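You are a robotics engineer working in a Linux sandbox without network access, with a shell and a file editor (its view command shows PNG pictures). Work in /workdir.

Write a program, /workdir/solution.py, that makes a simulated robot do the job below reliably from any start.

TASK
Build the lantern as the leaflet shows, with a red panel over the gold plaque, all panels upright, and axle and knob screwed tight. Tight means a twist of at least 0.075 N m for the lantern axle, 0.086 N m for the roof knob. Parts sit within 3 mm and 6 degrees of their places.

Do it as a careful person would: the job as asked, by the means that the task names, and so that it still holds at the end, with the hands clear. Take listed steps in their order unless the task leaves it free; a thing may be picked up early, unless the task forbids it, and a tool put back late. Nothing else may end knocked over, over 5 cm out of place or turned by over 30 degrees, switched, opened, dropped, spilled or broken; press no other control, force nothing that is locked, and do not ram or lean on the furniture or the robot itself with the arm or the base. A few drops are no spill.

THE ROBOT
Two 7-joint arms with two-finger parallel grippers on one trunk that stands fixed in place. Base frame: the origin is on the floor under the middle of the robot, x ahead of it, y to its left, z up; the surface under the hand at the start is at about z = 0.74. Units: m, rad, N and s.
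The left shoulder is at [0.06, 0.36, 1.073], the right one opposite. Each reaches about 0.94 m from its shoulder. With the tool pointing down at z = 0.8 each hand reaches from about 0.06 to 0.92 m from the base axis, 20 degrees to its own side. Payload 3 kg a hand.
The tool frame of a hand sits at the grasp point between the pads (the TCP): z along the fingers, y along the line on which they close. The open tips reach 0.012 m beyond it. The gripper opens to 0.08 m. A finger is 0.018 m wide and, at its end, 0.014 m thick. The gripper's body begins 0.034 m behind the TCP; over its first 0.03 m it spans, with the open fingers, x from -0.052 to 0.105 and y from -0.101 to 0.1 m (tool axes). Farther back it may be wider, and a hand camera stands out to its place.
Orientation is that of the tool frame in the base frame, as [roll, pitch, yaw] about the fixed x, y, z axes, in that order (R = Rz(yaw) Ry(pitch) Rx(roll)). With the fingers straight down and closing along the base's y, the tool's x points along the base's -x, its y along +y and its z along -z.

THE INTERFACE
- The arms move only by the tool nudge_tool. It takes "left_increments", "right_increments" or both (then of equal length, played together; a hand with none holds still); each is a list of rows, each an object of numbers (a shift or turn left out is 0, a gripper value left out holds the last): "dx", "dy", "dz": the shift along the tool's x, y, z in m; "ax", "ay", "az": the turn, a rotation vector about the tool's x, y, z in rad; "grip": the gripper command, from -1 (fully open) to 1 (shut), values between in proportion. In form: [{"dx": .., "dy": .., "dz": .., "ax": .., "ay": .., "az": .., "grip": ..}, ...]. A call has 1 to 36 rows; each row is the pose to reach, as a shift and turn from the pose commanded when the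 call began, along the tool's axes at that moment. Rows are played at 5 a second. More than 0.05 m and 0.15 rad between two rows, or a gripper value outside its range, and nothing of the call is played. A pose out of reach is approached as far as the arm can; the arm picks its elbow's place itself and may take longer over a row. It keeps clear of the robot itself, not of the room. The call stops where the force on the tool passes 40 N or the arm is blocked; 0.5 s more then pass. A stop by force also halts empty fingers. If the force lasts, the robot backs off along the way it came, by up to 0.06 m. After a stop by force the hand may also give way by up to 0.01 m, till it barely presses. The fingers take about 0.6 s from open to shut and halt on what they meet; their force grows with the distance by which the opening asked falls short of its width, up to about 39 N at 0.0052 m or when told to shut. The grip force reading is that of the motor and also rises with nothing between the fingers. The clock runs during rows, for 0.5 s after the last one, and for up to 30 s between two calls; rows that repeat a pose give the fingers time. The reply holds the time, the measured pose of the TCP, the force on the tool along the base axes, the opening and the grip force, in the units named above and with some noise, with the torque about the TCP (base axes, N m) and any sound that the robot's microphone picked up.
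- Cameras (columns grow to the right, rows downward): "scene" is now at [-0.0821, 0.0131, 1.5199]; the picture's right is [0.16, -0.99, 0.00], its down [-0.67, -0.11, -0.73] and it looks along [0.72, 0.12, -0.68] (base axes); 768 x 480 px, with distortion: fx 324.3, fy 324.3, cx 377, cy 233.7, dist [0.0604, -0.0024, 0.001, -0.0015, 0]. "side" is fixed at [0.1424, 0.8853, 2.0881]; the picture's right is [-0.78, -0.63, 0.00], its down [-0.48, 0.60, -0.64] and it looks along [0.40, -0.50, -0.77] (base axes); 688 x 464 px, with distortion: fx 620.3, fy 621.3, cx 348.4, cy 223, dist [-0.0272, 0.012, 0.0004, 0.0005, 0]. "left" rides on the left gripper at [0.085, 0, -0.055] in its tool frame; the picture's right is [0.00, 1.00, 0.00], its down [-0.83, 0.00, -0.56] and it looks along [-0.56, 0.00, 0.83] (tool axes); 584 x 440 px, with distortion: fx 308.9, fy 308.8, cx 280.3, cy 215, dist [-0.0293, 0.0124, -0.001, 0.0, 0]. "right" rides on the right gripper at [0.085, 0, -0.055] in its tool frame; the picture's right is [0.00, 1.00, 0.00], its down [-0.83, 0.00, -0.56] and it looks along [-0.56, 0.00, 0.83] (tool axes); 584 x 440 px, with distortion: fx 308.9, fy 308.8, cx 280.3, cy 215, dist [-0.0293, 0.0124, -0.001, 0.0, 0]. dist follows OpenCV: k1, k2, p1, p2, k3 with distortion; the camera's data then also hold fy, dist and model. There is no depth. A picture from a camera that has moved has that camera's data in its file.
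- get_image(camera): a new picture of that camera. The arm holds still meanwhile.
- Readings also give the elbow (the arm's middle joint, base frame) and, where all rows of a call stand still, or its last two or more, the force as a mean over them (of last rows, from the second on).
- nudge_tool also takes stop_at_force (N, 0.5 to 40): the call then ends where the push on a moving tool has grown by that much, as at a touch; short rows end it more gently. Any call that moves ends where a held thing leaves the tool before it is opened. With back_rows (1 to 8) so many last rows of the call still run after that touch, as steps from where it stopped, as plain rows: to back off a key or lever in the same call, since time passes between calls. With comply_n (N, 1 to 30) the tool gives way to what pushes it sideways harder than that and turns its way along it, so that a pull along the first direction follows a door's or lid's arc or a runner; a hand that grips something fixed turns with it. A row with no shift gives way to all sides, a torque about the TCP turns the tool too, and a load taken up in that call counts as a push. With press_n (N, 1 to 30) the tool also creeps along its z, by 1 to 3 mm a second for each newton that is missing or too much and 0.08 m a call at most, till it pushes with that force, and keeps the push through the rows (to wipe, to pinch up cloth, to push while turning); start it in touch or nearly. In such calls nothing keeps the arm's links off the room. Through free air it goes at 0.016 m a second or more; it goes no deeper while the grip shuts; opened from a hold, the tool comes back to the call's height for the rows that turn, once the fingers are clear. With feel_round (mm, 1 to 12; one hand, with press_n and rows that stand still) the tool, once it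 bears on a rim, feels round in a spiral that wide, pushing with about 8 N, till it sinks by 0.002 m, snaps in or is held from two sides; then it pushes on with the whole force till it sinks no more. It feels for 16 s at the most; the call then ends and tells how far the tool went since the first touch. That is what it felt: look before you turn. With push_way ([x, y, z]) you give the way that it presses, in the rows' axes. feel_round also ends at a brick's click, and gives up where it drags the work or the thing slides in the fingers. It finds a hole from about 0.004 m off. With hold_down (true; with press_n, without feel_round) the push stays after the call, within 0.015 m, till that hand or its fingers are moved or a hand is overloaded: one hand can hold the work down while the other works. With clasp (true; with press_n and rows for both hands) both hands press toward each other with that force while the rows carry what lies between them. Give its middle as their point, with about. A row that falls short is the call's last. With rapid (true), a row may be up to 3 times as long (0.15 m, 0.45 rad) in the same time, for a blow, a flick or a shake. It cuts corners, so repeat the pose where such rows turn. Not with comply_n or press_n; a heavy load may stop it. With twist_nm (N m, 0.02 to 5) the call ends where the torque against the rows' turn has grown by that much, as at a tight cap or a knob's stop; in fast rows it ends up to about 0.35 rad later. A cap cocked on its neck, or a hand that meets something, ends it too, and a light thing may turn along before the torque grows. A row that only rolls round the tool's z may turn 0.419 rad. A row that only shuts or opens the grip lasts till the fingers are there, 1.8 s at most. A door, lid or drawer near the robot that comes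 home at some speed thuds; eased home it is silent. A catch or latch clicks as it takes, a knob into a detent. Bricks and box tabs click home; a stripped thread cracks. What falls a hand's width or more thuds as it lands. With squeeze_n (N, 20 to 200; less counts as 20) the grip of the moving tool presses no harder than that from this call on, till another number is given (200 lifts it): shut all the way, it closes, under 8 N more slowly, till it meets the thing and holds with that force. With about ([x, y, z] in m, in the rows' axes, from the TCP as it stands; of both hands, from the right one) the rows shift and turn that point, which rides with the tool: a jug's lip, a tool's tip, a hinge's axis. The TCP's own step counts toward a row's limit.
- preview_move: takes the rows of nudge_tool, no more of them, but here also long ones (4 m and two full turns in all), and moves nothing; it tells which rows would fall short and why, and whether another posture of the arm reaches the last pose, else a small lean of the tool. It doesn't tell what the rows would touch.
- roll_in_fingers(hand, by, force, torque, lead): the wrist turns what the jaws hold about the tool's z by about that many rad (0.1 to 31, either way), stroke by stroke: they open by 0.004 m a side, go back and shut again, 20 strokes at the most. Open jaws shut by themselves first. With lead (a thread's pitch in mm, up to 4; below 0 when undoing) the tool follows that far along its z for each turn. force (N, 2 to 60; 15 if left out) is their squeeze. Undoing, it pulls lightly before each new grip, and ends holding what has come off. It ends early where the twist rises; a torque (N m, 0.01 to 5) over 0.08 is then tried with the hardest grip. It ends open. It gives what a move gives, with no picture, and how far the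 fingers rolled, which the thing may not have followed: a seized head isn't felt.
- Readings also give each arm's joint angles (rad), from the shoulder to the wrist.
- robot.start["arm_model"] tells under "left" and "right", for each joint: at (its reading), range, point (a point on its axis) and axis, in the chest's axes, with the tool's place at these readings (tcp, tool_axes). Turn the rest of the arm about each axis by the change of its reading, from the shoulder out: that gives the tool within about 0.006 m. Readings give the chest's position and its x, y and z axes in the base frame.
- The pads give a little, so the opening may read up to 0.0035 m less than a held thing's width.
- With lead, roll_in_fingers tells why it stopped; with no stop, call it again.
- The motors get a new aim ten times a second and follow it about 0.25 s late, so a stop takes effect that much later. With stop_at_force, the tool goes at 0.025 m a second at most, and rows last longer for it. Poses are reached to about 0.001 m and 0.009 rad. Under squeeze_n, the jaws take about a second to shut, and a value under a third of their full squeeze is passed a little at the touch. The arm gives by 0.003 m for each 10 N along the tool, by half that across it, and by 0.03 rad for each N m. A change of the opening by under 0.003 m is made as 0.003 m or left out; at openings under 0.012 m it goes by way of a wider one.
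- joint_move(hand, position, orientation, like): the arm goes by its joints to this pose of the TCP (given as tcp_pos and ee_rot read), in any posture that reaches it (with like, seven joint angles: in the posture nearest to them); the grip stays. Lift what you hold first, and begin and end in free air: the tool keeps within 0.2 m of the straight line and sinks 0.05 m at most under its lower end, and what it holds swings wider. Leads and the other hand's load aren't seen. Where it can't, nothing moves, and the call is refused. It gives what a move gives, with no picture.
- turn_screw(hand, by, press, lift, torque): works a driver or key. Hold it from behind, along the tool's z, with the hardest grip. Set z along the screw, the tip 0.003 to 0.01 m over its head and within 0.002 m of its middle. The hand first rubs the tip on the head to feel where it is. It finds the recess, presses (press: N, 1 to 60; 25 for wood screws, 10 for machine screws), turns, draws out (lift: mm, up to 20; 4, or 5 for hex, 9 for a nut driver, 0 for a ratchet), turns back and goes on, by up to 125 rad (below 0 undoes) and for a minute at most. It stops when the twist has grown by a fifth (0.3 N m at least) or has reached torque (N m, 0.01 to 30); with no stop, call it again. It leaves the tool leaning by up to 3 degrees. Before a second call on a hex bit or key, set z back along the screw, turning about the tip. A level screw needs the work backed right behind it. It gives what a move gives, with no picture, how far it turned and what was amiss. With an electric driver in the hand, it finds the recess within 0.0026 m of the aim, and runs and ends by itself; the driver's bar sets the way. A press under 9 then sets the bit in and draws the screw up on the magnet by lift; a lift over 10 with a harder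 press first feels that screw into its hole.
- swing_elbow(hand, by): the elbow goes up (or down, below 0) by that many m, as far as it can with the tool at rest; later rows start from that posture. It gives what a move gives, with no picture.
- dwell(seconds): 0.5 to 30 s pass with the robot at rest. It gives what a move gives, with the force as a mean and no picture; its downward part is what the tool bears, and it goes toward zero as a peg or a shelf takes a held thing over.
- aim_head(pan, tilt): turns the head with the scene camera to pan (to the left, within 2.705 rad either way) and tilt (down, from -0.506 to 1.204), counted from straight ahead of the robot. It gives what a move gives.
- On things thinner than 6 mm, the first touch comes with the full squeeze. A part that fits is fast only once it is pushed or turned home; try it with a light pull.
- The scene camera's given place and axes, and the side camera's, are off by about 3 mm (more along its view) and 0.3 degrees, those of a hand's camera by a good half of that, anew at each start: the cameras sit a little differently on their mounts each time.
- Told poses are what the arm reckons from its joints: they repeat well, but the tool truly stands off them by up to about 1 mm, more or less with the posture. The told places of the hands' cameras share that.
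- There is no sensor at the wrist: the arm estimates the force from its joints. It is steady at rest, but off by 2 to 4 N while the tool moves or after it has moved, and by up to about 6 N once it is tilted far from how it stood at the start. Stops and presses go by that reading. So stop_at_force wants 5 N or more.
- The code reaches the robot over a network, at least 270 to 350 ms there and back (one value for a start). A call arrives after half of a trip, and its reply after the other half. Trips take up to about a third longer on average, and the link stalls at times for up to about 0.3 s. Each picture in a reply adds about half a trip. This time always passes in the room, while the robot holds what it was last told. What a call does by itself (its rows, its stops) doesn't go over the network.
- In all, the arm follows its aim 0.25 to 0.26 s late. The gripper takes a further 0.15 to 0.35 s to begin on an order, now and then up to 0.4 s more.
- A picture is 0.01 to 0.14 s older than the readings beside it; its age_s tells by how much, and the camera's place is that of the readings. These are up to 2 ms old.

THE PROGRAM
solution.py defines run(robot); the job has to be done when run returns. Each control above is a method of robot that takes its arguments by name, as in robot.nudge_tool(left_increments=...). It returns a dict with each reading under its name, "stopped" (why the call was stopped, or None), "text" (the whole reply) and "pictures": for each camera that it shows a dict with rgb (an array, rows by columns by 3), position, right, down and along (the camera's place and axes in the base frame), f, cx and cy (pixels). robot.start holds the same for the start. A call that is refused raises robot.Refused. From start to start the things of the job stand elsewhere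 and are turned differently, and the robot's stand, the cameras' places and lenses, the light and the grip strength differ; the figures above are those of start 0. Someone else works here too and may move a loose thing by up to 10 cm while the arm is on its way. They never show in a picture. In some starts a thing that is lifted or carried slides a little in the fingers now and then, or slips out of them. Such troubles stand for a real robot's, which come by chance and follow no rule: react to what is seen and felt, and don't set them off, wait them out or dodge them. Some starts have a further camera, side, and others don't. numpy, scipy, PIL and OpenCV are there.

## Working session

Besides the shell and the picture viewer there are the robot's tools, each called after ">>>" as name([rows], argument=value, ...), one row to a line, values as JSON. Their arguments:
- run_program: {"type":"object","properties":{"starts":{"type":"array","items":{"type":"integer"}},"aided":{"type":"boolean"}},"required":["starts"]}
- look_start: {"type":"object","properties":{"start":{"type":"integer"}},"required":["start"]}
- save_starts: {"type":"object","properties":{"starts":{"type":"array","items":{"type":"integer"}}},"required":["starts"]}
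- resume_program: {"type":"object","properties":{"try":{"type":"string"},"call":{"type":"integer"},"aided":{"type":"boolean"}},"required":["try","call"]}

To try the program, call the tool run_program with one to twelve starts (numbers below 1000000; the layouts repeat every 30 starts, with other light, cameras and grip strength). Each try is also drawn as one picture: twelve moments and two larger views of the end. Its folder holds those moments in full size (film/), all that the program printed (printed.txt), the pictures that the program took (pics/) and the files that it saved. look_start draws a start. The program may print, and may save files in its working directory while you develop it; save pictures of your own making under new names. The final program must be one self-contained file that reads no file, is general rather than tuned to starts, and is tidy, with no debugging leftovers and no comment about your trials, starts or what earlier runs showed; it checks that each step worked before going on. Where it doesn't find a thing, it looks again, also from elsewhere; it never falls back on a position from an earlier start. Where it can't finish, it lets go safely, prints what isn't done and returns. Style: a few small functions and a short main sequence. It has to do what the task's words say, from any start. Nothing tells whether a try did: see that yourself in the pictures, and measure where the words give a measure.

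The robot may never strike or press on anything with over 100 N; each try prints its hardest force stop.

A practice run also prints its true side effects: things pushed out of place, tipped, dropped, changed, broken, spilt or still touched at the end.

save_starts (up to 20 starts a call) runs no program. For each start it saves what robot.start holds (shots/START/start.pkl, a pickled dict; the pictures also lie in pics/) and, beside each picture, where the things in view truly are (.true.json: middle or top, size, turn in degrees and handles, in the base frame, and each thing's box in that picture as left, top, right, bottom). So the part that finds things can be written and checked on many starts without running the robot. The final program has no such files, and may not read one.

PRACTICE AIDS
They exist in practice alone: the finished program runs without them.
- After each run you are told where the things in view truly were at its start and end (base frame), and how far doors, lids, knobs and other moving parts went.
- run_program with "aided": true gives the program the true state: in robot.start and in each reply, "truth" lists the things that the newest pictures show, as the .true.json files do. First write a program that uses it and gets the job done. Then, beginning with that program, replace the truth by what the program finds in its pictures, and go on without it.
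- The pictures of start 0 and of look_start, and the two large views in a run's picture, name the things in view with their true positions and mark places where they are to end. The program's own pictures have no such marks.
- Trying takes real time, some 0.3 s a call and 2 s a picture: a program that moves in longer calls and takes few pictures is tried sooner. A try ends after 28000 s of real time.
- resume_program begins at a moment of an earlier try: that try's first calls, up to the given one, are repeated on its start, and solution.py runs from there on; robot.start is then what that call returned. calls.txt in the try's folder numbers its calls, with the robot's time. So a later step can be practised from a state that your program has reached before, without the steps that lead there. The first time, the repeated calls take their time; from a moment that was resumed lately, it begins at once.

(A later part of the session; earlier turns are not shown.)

```bash
cd /workdir && cat src/h_look.py
```

```text
# ---------------------------------------------------------------- looking

LYING = turn(PI / 2 * Y)
LEAST_SHARE = 0.35  # of its edges, for a part to count as found
LOOKOUTS = ((0.66, 0.28), (0.66, -0.2)), ((0.6, 0.5), (0.64, -0.05)), ((0.64, 0.05), (0.6, -0.5))


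def fit_standing(views, shape, play, pose, reach):
    """Fits a thing that rests on something, within about reach of this pose."""
    return best_fit(views, shape, pose, (reach, reach, 0.0008, *play), standing(pose.p, pose.yaw))


def fit_knob(views, knob, middle):
    """The knob, standing or lying any way round this point."""
    poses = [standing(at(middle, TABLE))] + [Pose(at(middle - 0.014 * heading(a), TABLE + 0.0122), turn(a * Z) @ LYING) for a in ROUND]
    return best_of(fit(views, knob.shape, pose, (0.004, 0.004, 0, 0, 0, 0.15), Pose(at(middle, TABLE))) for pose in poses)


def near(point, reach):
    return norm(GRID[..., :2] - point[:2]) < reach


def find(scene, chart, thing, allowed):
    """Searches the chart for a thing with the parts that show on it, and notes its place."""
    probes, yaws, least = LOOKS[thing.name]
    shape, riders = thing.shape, ([(part, place) for part, place in scene.riders(thing) if part.name == "roof"]
                                  or [(part, place) for part, place in scene.riders(thing) if len(part.spots) and not part.fallen])
    if riders:
        probes = [(colour, points, weight / 2) for colour, points, weight in probes]
        probes += [(part.colour, place @ part.spots, 0.5 / len(riders)) for part, place in riders]
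    if thing is scene.base and thing.pose:
        yaws = thing.pose.yaw + np.arange(-6, 6) * PI / 36
    if thing is scene.base and riders:
        shape = group((shape, Pose((0, 0, 0))), *[(part.shape, place) for part, place in riders])
        allowed, least = allowed & near(thing.pose.p, 0.15), 0.45
    pose, score = chart.search(probes, yaws, allowed)
    close = [view for view in chart.views if view.camera.p[2] < 1.35]
    if thing.name == "knob":
        pose, share = fit_knob(close, thing, pose.p)
    elif shape:
        pose, share = fit_standing(close, shape, thing.play, pose, 0.005)
        if thing.pose and (again := fit_standing(close, shape, thing.play, thing.pose, 0.003))[1] > max(share - 0.1, 0.3):
            pose, share = again
        pose = standing(at(pose.p, TABLE), pose.yaw)
    found = score > least or shape and share > 0.45 and score > 0.6 * least
    if found:
        scene.put(thing, pose)
    return found


def find_plaque(scene, chart):
    """Turns the base's frame so that the plaque lies between its sockets 0 and 1."""
    spots = lattice((0.098, 0.0995), np.linspace(-0.018, 0.018, 7), [0.0195])
    gold = [chart.share("gold", (scene.base.pose @ standing((0, 0, 0), a + PI / 6) @ spots)[None]).mean() for a in SIXTHS]
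    if max(gold) > 0.25 + sorted(gold)[-2]:
        scene.put(scene.base, scene.base.pose @ standing((0, 0, 0), SIXTHS[np.argmax(gold)]))
        scene.plaque_known = True


def find_table(scene, chart):
    shows, say = chart.look_up("table", GRID + TABLE * Z)
    scene.bare = (shows * (say > 0)).max(0) > 0.5
    inner = distance_to(chart.share("table", GRID + TABLE * Z) < 0.5) > 0.014
    _, patches, sizes, _ = cv2.connectedComponentsWithStats(inner.astype(np.uint8))
    largest = (patches == 1 + sizes[1:, cv2.CC_STAT_AREA].argmax()).astype(np.uint8)
    top = cv2.fillConvexPoly(largest, cv2.convexHull(cv2.findNonZero(largest)), 1)
    scene.table_edge = distance_to(top == 0) + 0.01 * top


def survey(scene, all_round=False):
    """Finds all that stands on the table; for what it misses it looks again from elsewhere. Gives the hands' views."""
    views = []
    for spots in LOOKOUTS:
        for hand, spot in sorted(zip(scene.hands, spots), key=lambda move: abs(move[0].pose.p[1]) - abs(move[1][1])):
            scene.cross(hand, hand.within_reach(Pose((*spot, 1.12), down(0, 0.35))), None if hand.held else 0.08)
        views += [hand.look().without(*hand.hiding()) for hand in scene.hands]
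        if all_round and spots != LOOKOUTS[-1]:
            continue
        chart = Map(views + [View(scene.robot.get_image(camera="scene")["pictures"]["scene"])])
        find_table(scene, chart)
        missing, found = [], []
        for thing in map(scene.things.get, LOOKS):
            if thing.seat or thing.fallen or scene.holder(thing):
                continue
            if thing.name == "drum":
                chart.hide([part.pose @ body for bearer in found for part, _ in scene.riders(bearer) for body in part.bodies])
            needed = thing.width or thing is scene.base or any(not part.fallen for part, _ in scene.riders(thing))
            if not find(scene, chart, thing, (scene.table_edge > 0) & (relief(found) == 0)) and needed:
                missing.append(thing.name)
            elif thing.pose:
                found.append(thing)
        if "base" not in missing and not any(part.seat for part in scene.parts("post")):
            find_plaque(scene, chart)
        if not missing and scene.plaque_known:
            return views
    raise Trouble("can't find the " + " or the ".join(missing or ["plaque"]))


def clear_view(scene, hand, thing):
    """A new view, less the hand and the tall things that stand before this one."""
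    view = hand.look()

    def distance(other):
        return norm((other.pose.p - view.camera.p)[:2])
    before = [other for other in scene.others(thing) if other.width and other.height > 0.05 and distance(other) < distance(thing) - 0.01]
    fingers = [other.pose @ body for other in scene.hands if other.held is thing for body in other.bodies[:2]]
    return view.without(*hand.hiding(), *fingers, *[other.pose @ body for other in before for body in other.bodies])


def see(scene, hand, part, reach):
    """Finds a part close to where it is thought to be."""
    views = [clear_view(scene, hand, part)]
    close = fit_standing(views, part.shape, part.play, part.pose, reach)
    swayed = [part.pose @ Pose((0, 0, 0), turn(sway * X)) for sway in part.sways]
    wide = best_of(fit_standing(views, part.shape, part.play, start, 3 * reach) for start in swayed)
    pose, share = wide if wide[1] > close[1] + 0.15 else close
    if share < 0.3:
        raise Trouble(f"the {part.name} isn't seen where it was")
    part.pose = pose


def see_held(hand, view):
    """Finds how the held part sits in the fingers now."""
    part, pose = hand.held, hand.pose @ hand.hold
    out = unit(np.cross(hand.pose.R[:, 1], pose.R[:, 2]))
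    frame = Pose(hand.pose.p, np.c_[out, np.cross(pose.R[:, 2], out), pose.R[:, 2]])
    close = best_fit([view], part.held_shape, pose, (0.001, 0.0004, 0.0015, 0.004, 0.01, part.spin), frame)
    swung = [frame @ Pose((0, 0, 0), turn(pivot * Y)) @ frame.inverse() @ pose for pivot in part.pivots]
    wide = best_of(best_fit([view], part.held_shape, start, (0.003, 0.0004, 0.007, 0.004, 0.025, 2 * part.spin), frame) for start in swung)
    pose, share = wide if wide[1] > close[1] + 0.08 else close
    if share < part.least:
        raise Trouble(f"the {part.name} isn't seen in the fingers")
    hand.hold = hand.pose.inverse() @ pose


def see_lantern(scene, views, marks, point):
    """Finds the base by these marks; its pose is noted so that this point of it comes out right."""
    base = scene.base
    if marks is base_shape:
        views = [view.without(*[part.pose @ body for part, _ in scene.riders(base) for body in part.bodies]) for view in views]
    pose, share = best_fit(views, marks, base.pose, (0.003, 0.003, 0.0005, 0.002, 0.002, 0.025))
    if share < (0.15 if scene.rechecked else 0.25):
        raise Trouble("the lantern isn't seen where it was")
    scene.put(base, standing(at(pose @ point - turn(pose.yaw * Z) @ point, TABLE), pose.yaw))


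def look_over(scene, thing, stands, count=1):
    """Views of a thing from above and from different sides; stands are the camera's distances and leans, the best first."""
    room, views = Room(scene.others()), []
    options = [(room.cost(hand, tool, 0.08) + 2 * rank, hand, yaw, tool)
               for rank, (distance, lean) in enumerate(stands) for hand in scene.hands for yaw in ROUND
               for tool in [Pose(thing.pose @ thing.middle, down(yaw, lean)) @ Pose(-(hand.mount @ (distance * Z)))]]
    options = sorted((option for option in options if option[0] < np.inf), key=lambda option: option[0])
    if not options:
        raise OutOfReach(f"no hand gets over the {thing.name}")
    while options and len(views) < count:
        _, hand, yaw, tool = min(options, key=lambda option: option[0] + 2 * bool(views and option[1] is not hand))
        scene.travel(hand, tool, 0.08)
        views.append(hand.look().without(*hand.hiding()))
        options = [option for option in options if abs(wrap(option[2] - yaw)) > 1.4]
    return views


def clues_to(scene, view, part):
    """For each pixel: 1 where the part's colour shows unexplained, below 0 where it doesn't show, 0 where it may be hidden."""
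    def beside(things, pixels=7):
        return cv2.erode(view.without(*[thing.pose @ body for thing in things for body in thing.bodies]).free, np.ones((pixels, pixels)))
    others = scene.others(part)
    alike = [thing for thing in others if thing.width or part.colour == thing.colour]
    on_table = 1 - view.without(GRID[scene.table_edge > 0] + TABLE * Z).free
    unexplained = beside(alike) * beside([thing for thing in others if not thing.shape], 45) * on_table
    in_sight = beside([thing for thing in others if thing.height > 0.05])
    return np.where(blotches(view, part.colour), unexplained, -in_sight * (0.3 if part.colour == "steel" else 1))


def at_rest(part, pose):
    """The pose, set square on the table if it is nearly so."""
    up = unit(pose.R[2] * (abs(pose.R[2]) > 0.2))
    square = Pose(pose @ part.middle, turn(np.cross(pose.R @ up, Z)) @ pose.R) @ Pose(-part.middle)
    height = (square @ part.points)[:, 2].min() - TABLE
    return square.shifted(-height * Z) if height < 0.004 else pose


def rests(part, middle):
    """The ways in which a stubby part, whose outline tells little, may stand or lie at this point."""
    turns = [np.eye(3)] + [turn(a * Z) @ LYING for a in CIRCLE[:36:2]] if part.height < 0.1 else []
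    return [at_rest(part, Pose(at(middle, TABLE), R) @ Pose(-part.middle)) for R in turns]


def fit_any_way(scene, views, part, poses, flips=(0, PI)):
    """Fits a part near one of these poses, with either end up and any way round; gives its pose and the share."""
    chart, spread = Map(views), (0.003, 0.003, 0.003, 0.04, 0.04, 0.15 if len(part.rolls) > 1 else 0.04)
    twins = [other.pose @ other.middle for other in scene.others(part) if other.colour == part.colour]

    def closely(pose):
        pose, share = best_fit(views, part.shape, pose, spread, pose @ Pose(part.middle))
        return pose, share * all(norm(pose @ part.middle - twin) > 0.012 for twin in twins)

    def merit(result):
        return result[1] + 0.05 * result[0].R[2, 2] + (0.5 * part.top_mark(chart, result[0]) if part.top_mark and result[1] else 0)
    ways = [pose @ Pose(part.middle, turn(flip * Y) @ turn(roll * Z)) @ Pose(-part.middle)
            for pose in poses for flip in flips for roll in part.rolls]
    pose, _ = max(map(closely, ways), key=merit)
    return closely(closely(pose)[0])


def far_guess(scene, views, part):
    """Where a part lies, roughly, by these far views."""
    clues = [clues_to(scene, view, part) for view in views]
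    votes = sum(sample(clue.clip(0), view.project(GRID + (TABLE + 0.02) * Z)) for view, clue in zip(views, clues))
    votes = cv2.blur(votes, (3, 3)) * (scene.table_edge > 0)
    return hunt(views, clues, part, GRID[votes >= 0.4 * votes.max()])


def locate(scene, part, far_views):
    """Finds a part however it has fallen: roughly in the far views or where it was last, then closely from above."""
    guesses, best, part.fallen = [part.pose], (part.pose, LEAST_SHARE), True
    if far_views:
        guesses.insert(int(bool(part.seat or part.slot)), far_guess(scene, far_views, part))
    for part.pose in guesses:
        with suppress(OutOfReach):
            views = look_over(scene, part, ((0.22, 0.2), (0.3, 0.2), (0.25, -0.25), (0.35, -0.25)), 3)
            outline_at = hunt(views, [clues_to(scene, view, part) for view in views], part, (part.pose @ part.middle)[None])
            result = fit_any_way(scene, views, part, [outline_at, part.pose] + rests(part, outline_at @ part.middle))
            best = max(best, result, key=lambda option: option[1])
        if best[1] > 0.5:
            break
    part.pose = best[0]
    if best[1] == LEAST_SHARE:
        raise Trouble(f"the {part.name} can't be found")
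    part.pose, part.slot, part.play = at_rest(part, part.pose), None, (0.01, 0.01, 0.05)
    if part.name == "knob":  # its grips count on its x axis pointing down
        part.pose = part.pose @ standing((0, 0, 0), bearing(-part.pose.R[2]))


def height_over_seat(scene, views, part, doubt=0.0):
    """How far above its seat a part is seen, or None; away from the seat it has to match better by doubt."""
    seat, spread = scene.base.pose @ part.seat, (0.001 * len(views), 0.001 * len(views), 0.003, part.rock, part.rock, 0.02)
    tries = [best_fit(views, part.seated_shape, seat.shifted(z * Z), spread) for z in (0, 0.008, 0.016, 0.025, 0.034)]
    pose, share = max(tries, key=lambda result: result[1] - doubt * (result[0].p[2] > seat.p[2] + 0.004))
    part.pose = pose if share > part.least else seat
    return part.rise_over(seat) if share > part.least else None


def views_round(scene, hand, part):
    """Two views of a part on the lantern from above: with the hand as it is turned, and a quarter turn on."""
    top = at(part.pose.p, max(part.pose.p[2] + part.height + 0.025, TABLE + AXLE_TOP + 0.025))
    yaw, views = bearing(hand.pose.R[:, 1]) - PI / 2, []
    for quarter in (0, np.copysign(PI / 2, hand.twist(Pose(top, down(yaw))) + hand.side * PI / 4)):
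        scene.travel(hand, hand.within_reach(Pose(top, down(yaw - quarter))), 0.05)
        views.append(clear_view(scene, hand, part))
    return views
```

```bash
cd /workdir && cat src/i_handle.py
```

```text
# ---------------------------------------------------------------- handling

def take(scene, part, hand, grip):
    """Grips a part; it is seen from above and again between the fingers."""
    scene.busy = part
    rise = (part.pose @ np.vstack(part.bodies))[:, 2].max() + 0.045 - (part.pose @ grip).p[2]
    scene.travel(hand, (part.pose @ grip).shifted(rise * Z), grip.opening)
    see(scene, hand, part, 0.004)
    hand.move((part.pose @ grip).shifted((rise - 0.015) * Z), part.pose @ grip, stop_at_force=10)
    if norm(hand.pose.p - part.pose @ grip.p) > 0.004:
        raise hand.failure(f"met something on its way to the {part.name}")
    with suppress(Trouble):
        see(scene, hand, part, 0.002)
    hand.settle(Pose(at(part.pose @ grip.p, hand.pose.p[2]), part.pose.R @ grip.R), 0.0013)
    miss = hand.pose.inverse() @ part.pose @ grip
    hand.shut(part.squeeze if grip.width < 0.07 else 20)
    if abs(hand.opening - grip.width) > 0.004:
        raise hand.failure(f"missed the {part.name}")
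    hand.held, hand.grip, part.slot = part, grip, None
    hand.hold = Pose(miss.p * (1, 0, 1), turn(rotvec(miss.R) * Y)) @ grip.inverse()  # the pads square the rest


def let_go(hand):
    part = hand.held
    part.pose, part.fallen = hand.pose @ hand.hold, False
    hand.open(hand.grip.opening - 0.002)
    hand.move(hand.within_reach(hand.pose.shifted(0.07 * Z)))


def set_down(scene, hand, place):
    scene.travel(hand, hand.carrying(place.shifted(0.02 * Z)))
    with suppress(Trouble):
        see_held(hand, hand.look())
    hand.touch(hand.carrying(place.shifted(-0.001 * Z)))
    let_go(hand)


def free_spots(scene, part, allowed=True):
    """For each hand, a few bare spots of the table with room around them."""
    gap, spots = distance_to(relief(scene.others(part)) > 0), []
    radius = norm((part.pose @ part.points - part.pose @ part.middle)[:, :2]).max()
    crowding = (5 * (0.11 - gap).clip(0) + 60 * (radius + 0.025 - gap).clip(0) + 30 * (0.03 - distance_to(~scene.bare)).clip(0)
                + 4 * (0.13 - scene.table_edge).clip(0) + norm(GRID[..., :2] - part.pose.p[:2]))
    for hand in scene.hands:
        reach = norm(GRID[..., :2] - hand.shoulder[:2])
        cost = np.where(allowed & (gap > radius + 0.01) & (scene.table_edge > 0.055) & (reach < 0.77), crowding + 3 * (reach - 0.66).clip(0), np.inf)
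        for _ in range(6):
            if cost.min() < np.inf:
                spots.append(GRID.reshape(-1, 3)[cost.argmin()] + TABLE * Z)
                cost[near(spots[-1], 0.08)] = np.inf
    if not spots:
        raise OutOfReach(f"there is no room for the {part.name}")
    return spots


def same_way_up(part, spots):
    rest = at_rest(part, Pose(TABLE * Z, part.pose.R) @ Pose(-part.middle))
    return [standing(at(spot, 0), a) @ rest for spot in spots for a in ROUND[::2]]


def easiest(scene, hand, places):
    """The place to which a hand best takes what it holds."""
    room = Room(scene.others())

    def cost(place):
        tool = hand.carrying(place)
        return room.cost(hand, tool, hand.grip.opening) + 0.15 * abs(hand.twist(tool) - hand.twist(hand.pose))
    place = min(places, key=cost)
    if cost(place) == np.inf:
        raise OutOfReach(f"the {hand.name} hand can't take the {hand.held.name} to its place")
    return place


def lay_down(scene, hand):
    """Puts what a hand holds, if anything, on a free spot of the table."""
    if part := hand.held:
        if hand.grip in part.lying_grips and not is_lying(part):
            part.pose = Pose(hand.pose.p, down(0)) @ hand.hold
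        set_down(scene, hand, easiest(scene, hand, same_way_up(part, free_spots(scene, part))))


def is_lying(part):
    return part.pose.R[2, 2] < 0.7


def grips_on(part):
    return part.lying_grips if is_lying(part) else part.grips


def shift(scene, part, hand, grip, place):
    take(scene, part, hand, grip)
    set_down(scene, hand, place)


def drag(scene, thing, points, way):
    """Draws a thing this way over the table, with the shut fingertips on one of these points of its top."""
    room = Room(scene.others(thing))

    def cost(hand, tool):
        poses = [tool.shifted(part * way) for part in (0, 0.25, 0.5, 0.75, 1)]
        return 0.6 * sum(room.cost(hand, pose, 0) for pose in poses) + 3 * abs(hand.twist(poses[0]) - hand.twist(poses[-1]))
    options = [(hand, Pose(point + (0.012 * np.cos(lean) + 0.009 * abs(np.sin(lean))) * Z, down(yaw, lean)))
               for point in points for hand in scene.hands for yaw in ROUND for lean in (0, 0.3, -0.3, 0.55, 0.8)]
    hand, touch = min(options, key=lambda option: cost(*option))
    if cost(hand, touch) == np.inf:
        raise OutOfReach(f"no hand gets at the {thing.name}")
    scene.travel(hand, touch.shifted(0.015 * Z), 0)
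    if not hand.touch(touch.shifted(-0.012 * Z)):
        raise hand.failure(f"missed the {thing.name}")
    pressed = Pose(at(touch.p, hand.pose.p[2] - (0.002 if thing.width else 0.004)), touch.R)
    ramp = [between(hand.pose, pressed, part) for part in (0.25, 0.5, 0.75, 1)]
    hand.move(*ramp, pressed.shifted(way), pressed.shifted(way + 0.008 * Z), pressed.shifted(way + 0.035 * Z), pace=0.014)
    scene.put(thing, thing.pose.shifted(way))


def draw_free(scene, part):
    """Draws a part a short way, to where the fingers get round it."""
    room, points = Room(scene.others(part)), part.pose @ part.points
    grips = [grip for grip in grips_on(part) if (part.pose @ grip).R[2, 2] < -0.9]
    rise = (part.points.max(0) / abs(part.pose.R[2]).clip(0.001))[:2].min()
    back = [part.pose @ (k * part.middle) + rise * Z for k in (1, 0.6, 1.4, 0.3, 1.7)] if is_lying(part) else part.pose @ part.top

    def blocked(way):
        under = cells(points + way)
        return np.mean((room.heights[under] > points[:, 2] + 0.002) | (scene.table_edge[under] == 0))

    def handy(way):
        return any(room.cost(hand, (part.pose @ grip).shifted(way + 0.001 * Z), grip.opening + 0.016) < 15 for hand in scene.hands for grip in grips)
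    gap, ways = distance_to(room.heights > 0).clip(0, 0.05), [length * heading(a) for length in (0.03, 0.05, 0.08, 0.11, 0.15, 0.2) for a in ROUND]
    for way in sorted(ways, key=lambda way: norm(way) - 1.5 * gap[cells(points + way)].mean()):
        if max(blocked(k * way) for k in np.linspace(0.1, 1, 10)) <= blocked(0 * Z) + 0.01 and handy(way):
            with suppress(OutOfReach):
                drag(scene, part, back, way)
                return locate(scene, part, [])
    raise OutOfReach(f"no hand gets at the {part.name}")


def hand_over(scene, giver):
    """Holds a part that is gripped across upright before the robot, where the other hand takes it by its top."""
    part, taker = giver.held, next(hand for hand in scene.hands if hand is not giver)
    lean = giver.grip.R[2, 0] * PI / 2
    offer = Pose((0.6, 0.08 * giver.side, 0.98), down(giver.side * lean, lean))
    back = Pose(-0.08 * Z)
    scene.travel(giver, Room(scene.others()).raised(giver, [offer, offer @ back])[0])
    part.pose, room = giver.pose @ giver.hold, Room([giver])

    def best_grip():
        return min(part.grips, key=lambda grip: room.cost(taker, part.pose @ grip, grip.opening))
    scene.travel(taker, (part.pose @ best_grip()).shifted(0.06 * Z), best_grip().opening)
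    part.pose, _ = fit_any_way(scene, [clear_view(scene, taker, part)], part, [part.pose], flips=[0])
    take(scene, part, taker, best_grip())
    giver.open(giver.grip.opening)
    giver.move(giver.pose @ back)
    scene.carry(taker, taker.pose.shifted(-0.08 * giver.side * Y))


def plan_pick(scene, part, places=None):
    """The hand, grip and place for a part; one that no hand gets at is drawn free first, unless that would topple it."""
    for drags_left in (3, 2, 1, 0):
        try:
            return scene.plan(part, places or [part.pose], grips_on(part))
        except OutOfReach:
            if not drags_left or part.height > 0.1 and not is_lying(part):
                raise
            draw_free(scene, part)


def move_aside(scene, part, allowed):
    shift(scene, part, *plan_pick(scene, part, same_way_up(part, free_spots(scene, part, allowed))))


def take_for(scene, part, places):
    """Gets a part by its top into a hand that can take it to one of these places; gives the hand and that place."""
    if not scene.holder(part):
        take(scene, part, *plan_pick(scene, part, None if is_lying(part) else places)[:2])
    if scene.holder(part).grip not in part.grips:
        hand_over(scene, scene.holder(part))
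    return scene.holder(part), easiest(scene, scene.holder(part), places)


def over(scene, hand, seat, z):
    """The pose of the tool that has the held part's foot this high over a seat on the base."""
    return hand.carrying(scene.base.pose @ Pose(at(seat.p, z), seat.R))


def line_up(scene, hand, seat, entry, hover, marks):
    """Brings the held part from hover to just above entry, where it meets the lantern."""
    for _ in range(3):
        view = hand.look()
        see_held(hand, view)
        if marks:
            see_lantern(scene, [view.without(*hand.hiding())], marks, at(seat.p, entry))
        if norm((over(scene, hand, seat, entry + hover).p - hand.pose.p)[:2]) < 0.004:
            break
        hand.move(over(scene, hand, seat, entry + hover))
    tool = over(scene, hand, seat, entry + 0.004)
    hand.settle(tool, 0.0005, hand.hold.p)
    if norm((hand.pose @ hand.hold.p - tool @ hand.hold.p)[:2]) > 0.0025:
        raise hand.failure(f"doesn't get the {hand.held.name} over its place")


def lower(hand, depth, feel):
    """Lowers the held part till its foot is this high over the table, and tells if it got there.

    Where it catches, it is pushed again and may feel for the way in; not so a panel, which would swing and lever at the posts.
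    """
    def left_to_go():
        return (hand.pose @ hand.hold).p[2] - TABLE - depth
    stiff = len(hand.held.pivots) == 1
    stuck_above = np.inf if stiff else hand.held.slack
    while left_to_go() > hand.held.slack:
        hand.move(hand.pose.shifted(-(left_to_go() + 0.001) * Z), pace=0.0035, stop_at_force=8)
        if left_to_go() > stuck_above and stiff and feel:
            hand.nudge([{}], press_n=10, feel_round=4, push_way=(-Z @ hand.pose.R).tolist())
        if left_to_go() > stuck_above:
            return False
        stuck_above = max(left_to_go() - 0.004, hand.held.slack)
    return True


def insert(scene, hand, seat, marks, entry, hover, depth):
    """Lines the held part up and lowers it; where it doesn't go in, it is lifted and tried anew, then a little to each side."""
    scene.travel(hand, over(scene, hand, seat, entry + hover))
    for tries, aside in enumerate((0 * Z, 0 * Z, *ring(0.0014, 0, 3, PI / 6))):
        line_up(scene, hand, seat @ Pose(aside), entry, hover, marks)
        if lower(hand, depth, feel=tries > 0):
            return
        hand.move(hand.pose.shifted((TABLE + entry + hover - (hand.pose @ hand.hold).p[2]) * Z), pace=0.01)
    raise Trouble(f"the {hand.held.name} doesn't go in")


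def is_seated(scene, hand, part, glance=False):
    """Whether a part is seen on its seat: at a glance from where the hand is, or else from two sides."""
    views = [clear_view(scene, hand, part)] if glance else views_round(scene, hand, part)
    height = height_over_seat(scene, views, part, 0.1)
    return height is not None and abs(height) < 0.005 or glance and is_seated(scene, hand, part)


def mount(scene, part, seats, marks, entry, hover, depth):
    """Brings a part to one of its seats: lined up by the marks at hover over entry, and let go at depth."""
    if part.seat:
        return
    hand, place = take_for(scene, part, [scene.base.pose @ Pose(at(seat.p, depth), seat.R) for seat in seats])
    seat = min(seats, key=lambda seat: abs(wrap((scene.base.pose @ seat).yaw - place.yaw)))
    insert(scene, hand, seat, marks, entry, hover, depth)
    let_go(hand)
    part.seat, part.pose = seat, scene.base.pose @ seat
    if not part.threaded and not is_seated(scene, hand, part, glance="panel" not in part.name):
        raise Trouble(f"the {part.name} isn't seen in its place")


def roll(scene, hand, part, by):
    """Turns a part on its thread with the hardest grip; tells how far the fingers went and if the twist ended it."""
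    tool = Pose(part.pose @ part.grips[0].p, down(bearing(part.pose.p - hand.shoulder) - hand.side * PI / 4))
    hand.travel(Pose(at(tool.p, hand.pose.p[2]), tool.R), 0, opening=part.width + 0.016)
    if hand.move(tool, stop_at_force=10):
        raise hand.failure(f"met something on its way to the {part.name}")
    try:
        reply = hand.read(scene.robot.roll_in_fingers(hand=hand.name, by=by, force=60, torque=0.2, lead=1000 * LEAD))
    except scene.robot.Refused:
        hand.read(scene.robot.dwell(seconds=1))
        return 0, False
    return reply["fingers rolled"], "twist" in (reply["stopped"] or "")


def screw(scene, part):
    """Rolls a part down its thread till, on its seat, it takes the full twist or the hardest grip turns it no deeper."""
    hand, heights, rolled, firm, stalls = scene.nearest_hand(part), [], 0, False, 0
    while stalls < 3 and len(heights) < 10:
        heights.append(height_over_seat(scene, views_round(scene, hand, part), part))
        if heights[-1] is None:
            raise Trouble(f"the {part.name} isn't seen on its thread")
        if len(heights) > 2 and (firm or heights[-2] - heights[-1] < LEAD * (rolled / (2 * PI) - 1)):
            if max(heights[-2:]) < 0.0025:
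                return
            stalls += 1
        rolled, firm = roll(scene, hand, part, 16 if heights[-1] > 0.001 else 11)
    raise Trouble(f"the {part.name} doesn't get tight")
```

```bash
cd /workdir && cat src/j_steps.py src/k_main.py src/z_dev.py
```

```text
# ---------------------------------------------------------------- the steps

def on_axis(z, yaws=ROUND):
    return [standing((0, 0, z), yaw) for yaw in yaws]


def working_spot(scene):
    """Where the base should stand for both hands to reach all round it, with a clear way there."""
    here = scene.base.pose.p
    reach = np.max([norm(GRID[..., :2] - hand.shoulder[:2]) for hand in scene.hands], 0)
    if reach[cells(here[None])] < 0.695:
        return here
    gap = distance_to(relief([thing for thing in scene.others(scene.base) if thing.name in ("block", "comb", "roof")]) > 0)
    spots = GRID.reshape(-1, 3)
    narrowest = np.min([gap[cells(here + part * (spots - here))] for part in np.linspace(0.15, 1, 12)], 0).reshape(gap.shape)
    cost = (norm(GRID[..., :2] - here[:2]) + 8 * (reach - 0.675).clip(0) + 60 * (reach - 0.695).clip(0)
            + 6 * (0.135 - gap).clip(0) + 40 * (0.115 - narrowest).clip(0)
            + 12 * (0.1 - scene.table_edge).clip(0) + 100 * (0.08 - scene.table_edge).clip(0))
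    return at(spots[cost.argmin()], TABLE)


def see_knob(scene, knob):
    scene.busy = knob
    if not knob.fallen:
        views = look_over(scene, knob, [(0.16, 0.4), (0.25, 0.2)])
        spot, _ = Map(views).search(*LOOKS["knob"][:2], near(knob.pose.p, 0.04))
        pose, share = fit_knob(views, knob, spot.p)
        if share < 0.4:
            raise Trouble("the knob isn't seen where it was")
        knob.pose = pose


def stand_up(scene, knob, allowed):
    """Turns the lying knob nearly upright, in a grip that leans one way at first and the other way after.

    Where it lies badly for that, it is only laid down on a better spot.
    """
    spots, room = free_spots(scene, knob, allowed), Room(scene.others(knob))
    grips = [Grip((-0.004, 0, 0.013), down(yaw, lean), knob.width) for yaw, lean in ((PI, 1.03), (0, -0.73))]
    places = [standing(spot + 0.0025 * Z, yaw) @ Pose((0, 0, 0), turn(0.19 * Y)) for spot in spots for yaw in ROUND[::2]]
    with suppress(OutOfReach):
        return shift(scene, knob, *scene.plan(knob, places, grips))
    ways = [(hand, grip) for hand in scene.hands for grip in grips if any(room.cost(hand, place @ grip, grip.opening) < 9 for place in places)]
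    for limit in (4, 9):
        handy = [pose for pose in same_way_up(knob, spots) if any(room.cost(hand, pose @ grip, 0.047) < limit for hand, grip in ways)]
        with suppress(OutOfReach):
            return shift(scene, knob, *scene.plan(knob, handy, knob.lying_grips))
    move_aside(scene, knob, allowed & ~near(knob.pose.p, 0.1))


def clear_way(scene, here, goal):
    """Takes the small parts off the way of the base, and the knob well away from where the lantern will stand."""
    off_way, knob = distance_to_way(here, goal), scene.things["knob"]

    def in_the_way(part):
        return off_way[cells(part.pose.p[None])] < min(0.155, norm((part.pose.p - here)[:2]) - 0.005)
    for part in filter(in_the_way, map(scene.things.get, ("drum", "lamp"))):
        move_aside(scene, part, off_way > 0.19)
    if off_way[cells(knob.pose.p[None])] < 0.2:
        with suppress(() if in_the_way(knob) else OutOfReach):
            see_knob(scene, knob)
            (stand_up if is_lying(knob) else move_aside)(scene, knob, off_way > 0.24)


def bring_base_near(scene):
    for hand in scene.hands:
        lay_down(scene, hand)
    for _ in range(3):
        here, goal = scene.base.pose.p, working_spot(scene)
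        clear_way(scene, here, goal)
        if norm((goal - here)[:2]) < 0.008:
            return
        scene.busy = None
        drag(scene, scene.base, [at(here + 0.05 * unit(goal - here), TABLE + 0.022)], at(goal - here, 0))
        survey(scene)


def fit_axle(scene, axle):
    mount(scene, axle, on_axis(0.022), base_shape, entry=0.038, hover=0.012, depth=0.024)
    views = views_round(scene, scene.nearest_hand(axle), axle)
    see_lantern(scene, views, base_shape, axle.seat.p)
    axle.pose, _ = best_fit(views, axle.shape, axle.pose, (0.006, 0.006, 0.003, 0.01, 0.01, 0))
    if norm((axle.pose.p - scene.base.pose.p)[:2]) > 0.004:
        raise Trouble("the axle isn't on its stud")
    scene.plaque_known = False  # the base may turn with the axle
    screw(scene, axle)


def thread_on(scene, part, z, hover):
    """Threads a part on the axle as far as the gripper can go, and lets it slide home."""
    marks = group((base_shape, Pose((0, 0, 0))), (partial(tip_shape, low=0.06), Pose(0.022 * Z)))
    mount(scene, part, on_axis(z), marks, AXLE_TOP, hover, depth=AXLE_TOP - 0.026 - part.grips[0].p[2])


def set_post(scene, post, socket):
    seats = [standing(at(SOCKET * heading(SIXTHS[socket]), 0.01), SIXTHS[socket] + a) for a in SIXTHS[::2]]
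    mount(scene, post, seats, base_shape, entry=0.022, hover=0.035, depth=0.01)


def set_panel(scene, panel, side):
    angle = SIXTHS[side] + PI / 6
    middle = at(SOCKET * 0.866 * heading(angle), 0.023)
    posts = [(post_shape, post.seat) for post in scene.parts("post") if post.seat and norm((post.seat.p - middle)[:2]) < 0.05]
    mount(scene, panel, [standing(middle, angle + a) for a in (PI / 2, -PI / 2)], group((base_shape, Pose((0, 0, 0))), *posts),
          entry=0.149, hover=0.02, depth=AXLE_TOP - 0.027 - 0.113)


def put_roof(scene, roof):
    """The roof hides the lantern, so the hand that will bring it looks there first."""
    seats = on_axis(0.1395, SIXTHS)
    if not scene.holder(roof) and norm((roof.pose.p - scene.base.pose.p)[:2]) > 0.05:
        hand, grip, place = plan_pick(scene, roof, [scene.base.pose @ seat for seat in seats])
        scene.travel(hand, (place @ grip).shifted(0.06 * Z), 0.05)
        marks = group((partial(tip_shape, low=0.12), Pose(0.022 * Z)), *[(post_shape, post.seat) for post in scene.parts("post")])
        see_lantern(scene, [hand.look().without(*hand.hiding())], marks, AXLE_TOP * Z)
        take(scene, roof, hand, grip)
    mount(scene, roof, seats, None, AXLE_TOP, hover=0.015, depth=0.1395)


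def ready_knob(scene, knob):
    """Has the knob stand upright on the table."""
    for hand in scene.hands:
        lay_down(scene, hand)
    for _ in range(5):
        see_knob(scene, knob)
        if not is_lying(knob):
            return
        stand_up(scene, knob, ~near(scene.base.pose.p, 0.19))
    raise Trouble("the knob doesn't stand up")


def screw_knob(scene, knob):
    if not knob.seat and not any(hand.held and hand.grip in knob.grips for hand in scene.hands):
        ready_knob(scene, knob)
    marks = group((roof_shape, scene.things["roof"].seat), (partial(tip_shape, low=0.174), Pose(0.022 * Z)))
    mount(scene, knob, on_axis(0.194), marks, AXLE_TOP, hover=0.025, depth=0.202)
    screw(scene, knob)


# ---------------------------------------------------------------- the job

def put_away(scene):
    for hand in scene.hands:
        lay_down(scene, hand)
        hand.go_aside()


def free_hands(scene):
    """Notes what has slipped out of the fingers, and takes the empty hands off whatever they were about."""
    for hand in scene.hands:
        if hand.held:
            hand.read(scene.robot.dwell(seconds=2))
        if not hand.held or hand.opening < hand.grip.width / 2:
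            hand.open(hand.opening + 0.015)
            hand.move(hand.within_reach(hand.pose @ Pose(-0.05 * Z)))
            hand.go_aside()


def recover(scene, new_grip):
    """Looks at the table anew and finds the part that was being handled, which may be on its seat after all."""
    free_hands(scene)
    if new_grip:
        put_away(scene)
    part = scene.busy
    if not part or scene.holder(part):
        return survey(scene)
    part.fallen = True
    views = survey(scene, all_round=True)
    if not part.seat or part.threaded or not is_seated(scene, scene.nearest_hand(part), part):
        locate(scene, part, views)
    seat = part.seat and scene.base.pose @ part.seat
    if seat and norm((part.pose @ part.middle - seat @ part.middle)[:2]) < 0.0045 and abs(part.rise_over(seat)) < (0.02 if part.threaded else 0.006):
        part.pose, part.fallen = seat, False
    else:
        part.seat = None


def next_part(scene, kind):
    """One in the fingers, else one that lies in the lantern's way, else the nearest in its rack, which makes room for the rest."""
    def turn_of(part):
        astray = part.fallen * np.sign(norm((part.pose @ part.middle - scene.base.pose.p)[:2]) - 0.2)
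        return not scene.holder(part), astray, part.pose.p[0]
    return min((part for part in scene.parts(kind) if not part.seat), key=turn_of)


def attempt(scene, kind, step):
    """Does a step, with a part of this kind if it takes one; after trouble it looks and tries again."""
    parts = []
    for tries in range(TRIES):
        try:
            scene.rechecked = tries > 0
            if tries:
                recover(scene, new_grip=tries == TRIES // 2)
            if kind and not any(part.seat for part in parts):
                parts = [next_part(scene, kind)]
            scene.busy = parts[0] if parts else None
            return step(scene, *parts)
        except Trouble as trouble:
            print("trouble:", trouble)
    raise Trouble(f"no success in {TRIES} tries")


TRIES = 8
STEPS = [("finding the parts", None, survey), ("bringing the base within reach", None, bring_base_near),
         ("axle", "axle", fit_axle), ("finding the plaque", None, survey),
         ("lamp", "lamp", partial(thread_on, z=0.024, hover=0.04)), ("drum", "drum", partial(thread_on, z=0.064, hover=0.03)),
         *[(f"post in socket {k + 1}", "post", partial(set_post, socket=k)) for k in range(6)],
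         *[(f"red panel on side {k + 1}", "red", partial(set_panel, side=k)) for k in (0, 2, 4)],
         *[(f"yellow panel on side {k + 1}", "yellow", partial(set_panel, side=k)) for k in (1, 3, 5)],
         ("roof", "roof", put_roof), ("knob", "knob", screw_knob)]


def run(robot):
    scene = Scene(robot)
    for done, (name, kind, step) in enumerate(STEPS):
        try:
            attempt(scene, kind, step)
        except (Trouble, robot.Refused) as trouble:
            print(f"Stopped: {trouble}. Not done:", ", ".join(name for name, _, _ in STEPS[done:]))
            break
        print("done:", name)
    try:
        put_away(scene)
    except (Trouble, robot.Refused) as trouble:
        print("The hands aren't clear:", trouble)
# dev logging (written to log.txt, never part of the final build)
import sys, time, pickle, traceback, builtins
np.set_printoptions(precision=4, suppress=True, linewidth=200)
_log = open('log.txt', 'w'); _n = [0, 0.0]; _truth = {}
def L(*a): builtins.print(f'[{_n[0]} {_n[1]:.0f}s]', *a, file=_log, flush=True)
def print(*a):
    L('PRINT', *a)
    if not str(a[0]).startswith('done'): builtins.print(f'[{_n[0]} {_n[1]:.0f}s]', *[str(x)[:110] for x in a])
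class Spy:
    def __init__(s, r): s.r = r; s.start = r.start; s.Refused = r.Refused
    def __getattr__(s, k):
        def f(**kw):
            _n[0] += 1
            try: rep = getattr(s.r, k)(**kw)
            except s.Refused as e: L(k, 'REFUSED', e); raise
            _n[1] = rep.get('time', _n[1])
            for t in rep.get('truth', []) or []: _truth[(t['name'], _n[0], tuple(t['centre']))] = t
            if k == 'get_image': L('pic', kw['camera']); return rep
            h = kw.get('hand') or ('left' if 'left_increments' in kw else 'right')
            rows = kw.get(h + '_increments', [])
            o = {a: b for a, b in kw.items() if 'increments' not in a and a not in ('hand', 'push_way', 'like', 'orientation', 'position')}
            ex = [l[:110] for l in rep['text'].split('\n') if l and not l.startswith(('left_', 'right_', 'time', 'chest', 'head', 'stopped')) and 'joints allow' not in l and 'stops so far' not in l]
            if k[:4] == 'roll': L(list(rep)[-8:], rep.get('fingers rolled'))
            L(k[:5], h[0], len(rows), o or '', rep[h + '_tcp_pos'], 'F', rep[h + '_ft_force'], 'o', rep[h + '_opening'], rep[h + '_finger_force'], 'q', np.round(rep[h + '_joint angles'], 1), (rep['stopped'] or '')[:120], *ex)
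            return rep
        return f
def _wrapfit(name):
    f = globals()[name]
    def g(views, shape, pose, *a, **k):
        r = f(views, shape, pose, *a, **k)
        if name == 'best_fit':
            nm = getattr(shape, '__name__', None) or getattr(getattr(shape, 'func', None), '__name__', '')
            L('  fit', sys._getframe(1).f_code.co_name, nm, r[0].p, 'd', ((r[0].p - pose.p) * 1e3).round(1), (rotvec(r[0].R @ pose.R.T) * 1e3).round(), f'share {r[1]:.2f}')
        else: L('  knob', r[0].p, r[0].R[:, 2].round(2), f'share {r[1]:.2f}')
        return r
    globals()[name] = g
_wrapfit('best_fit'); _wrapfit('fit_knob')
_search = Map.search
def _s(self, probes, yaws, allowed=1):
    r = _search(self, probes, yaws, allowed); L('  search', [k for k, v in LOOKS.items() if v[0] is probes], r[0].p, f'yaw {r[0].yaw:.2f} score {r[1]:.2f}'); return r
Map.search = _s
_plan = Scene.plan
def _p(self, part, places, grips):
    t = time.time(); h, g, p = _plan(self, part, places, grips); room = Room(self.others(part)); w = g.opening
    L('  plan', part.name, h.name, g.p, g.width, 'twists %.2f %.2f' % (h.twist(part.pose @ g), h.twist(p @ g)), 'stretch %.3f %.3f' % (h.stretch(part.pose @ g), h.stretch(p @ g)), 'cost %.1f %.1f' % (room.cost(h, part.pose @ g, w), room.cost(h, p @ g, w)), 'lean %.2f' % np.arccos(-(part.pose @ g).R[2, 2].clip(-1, 1)), p.p, f'{time.time() - t:.1f}s')
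    return h, g, p
Scene.plan = _p
def _trace(name):
    f = globals()[name]
    def g(*a, **k):
        L('>', name, *[x.name for x in a if hasattr(x, 'name')]); r = f(*a, **k)
        if name == 'locate': L('  located', a[1].pose @ a[1].middle, a[1].pose.R[2].round(2), 'axis', a[1].pose.R[:, 2].round(2))
        if name in ('hunt', 'fit_any_way'): P = r if name == 'hunt' else r[0]; L('  ' + name, P @ a[2].middle, P.R[:, 2].round(2), '' if name == 'hunt' else round(r[1], 2))
        return r
    globals()[name] = g
for _x in 'locate hunt fit_any_way hand_over draw_free recover lay_down survey take screw stand_up drag'.split(): _trace(_x)
_attempt = attempt; _k = [0]
def _pp(P): return P and (P.p, P.R)
def attempt(scene, kind, step):
    st = dict(k=_k[0], n=_n[0], things={k: (_pp(t.pose), t.slot, _pp(t.seat)) for k, t in scene.things.items()}, err=[h.camera_error for h in scene.hands], plaque=scene.plaque_known,
              more={k: (t.play, t.fallen) for k, t in scene.things.items()},
              edge=None if scene.bare is None else np.packbits(scene.table_edge > 0), bare=None if scene.bare is None else np.packbits(scene.bare))
    pickle.dump(st, open(f'state_{_n[0]:04d}.pkl', 'wb')); _k[0] += 1
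    return _attempt(scene, kind, step)
DROPS = {}; ONLY = None; _dice = [None]
_follow = Hand.follow
def _f(self, way, goal, **o):
    key = self.held and next((k for k in DROPS if k in self.held.name and DROPS[k] > 0), None)
    if key and len(way) > 12 and 'hand_over' not in [f.name for f in traceback.extract_stack()] and self.pose.p[2] < 0.97 and _dice[0].random() < 0.8:
        DROPS[key] -= 1; i = int(len(way) * _dice[0].uniform(0.05, 0.9)); way = [self.within_reach(p) for p in way]
        self.move(self.pose.shifted(0.025 * Z), *way[:i + 1], **o); held, self.held = self.held, None
        builtins.print(f'[{_n[0]}] DROP', held.name, (self.pose @ self.hold).p.round(3)); L('DROP', held.name)
        self.move(*way[i + 1:i + 5], opening=self.opening + 0.012, **o); self.shut(); self.held = held
        raise Trouble('injected drop')
    return _follow(self, way, goal, **o)
Hand.follow = _f
MISS = {}
_line_up = line_up
def line_up(scene, hand, seat, *a):
    key = next((k for k in MISS if k in hand.held.name and MISS[k]), None)
    if key:
        d = MISS[key].pop(0); seat = seat @ Pose(np.r_[d, 0] / 1e3); builtins.print(f'[{_n[0]}] MISS', hand.held.name, d); L('MISS', d)
    return _line_up(scene, hand, seat, *a)
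_recover = recover; CAP = 1900
def recover(scene, new_grip):
    if _n[1] > CAP: raise scene.robot.Refused('dev time cap')
    return _recover(scene, new_grip)
_run = run; RESUME = None
def run(robot):
    global STEPS, Scene
    _dice[0] = np.random.default_rng(int(abs(robot.start['pictures']['scene']['f'] if 'scene' in robot.start['pictures'] else 1) * 1000))
    for k in DROPS: DROPS[k] = int(DROPS[k] + _dice[0].random())
    if RESUME:
        st = pickle.loads(RESUME); _n[0] = st['n']; _k[0] = st['k']; STEPS = STEPS[st['k']:]
        class R2:
            start = dict(robot.start, pictures={h: robot.get_image(camera=h)['pictures'][h] for h in ('left', 'right')})
        sc = Scene(R2); spy = Spy(robot); sc.robot = spy; sc.plaque_known = st['plaque']; _n[0] += 2
        for h, e in zip(sc.hands, st['err']): h.camera_error = e; h.robot = spy
        for k, (p, slot, seat) in st['things'].items(): t = sc.things[k]; t.pose = p and Pose(*p); t.slot = slot; t.seat = seat and Pose(*seat); t.play, t.fallen = st['more'][k]
        un = lambda b: np.unpackbits(b)[:GRID[..., 0].size].reshape(GRID.shape[:2]) > 0
        top = un(st['edge']); sc.table_edge = distance_to(~top) + .01 * top; sc.bare = un(st['bare']); Scene = lambda r: sc
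    if ONLY: STEPS = [s for s in STEPS if __import__('re').search(ONLY, s[0])]
    try: _run(Spy(robot))
    except Exception: L(traceback.format_exc()); raise
    finally: builtins.print('end at call', _n[0], 'time', _n[1])
```

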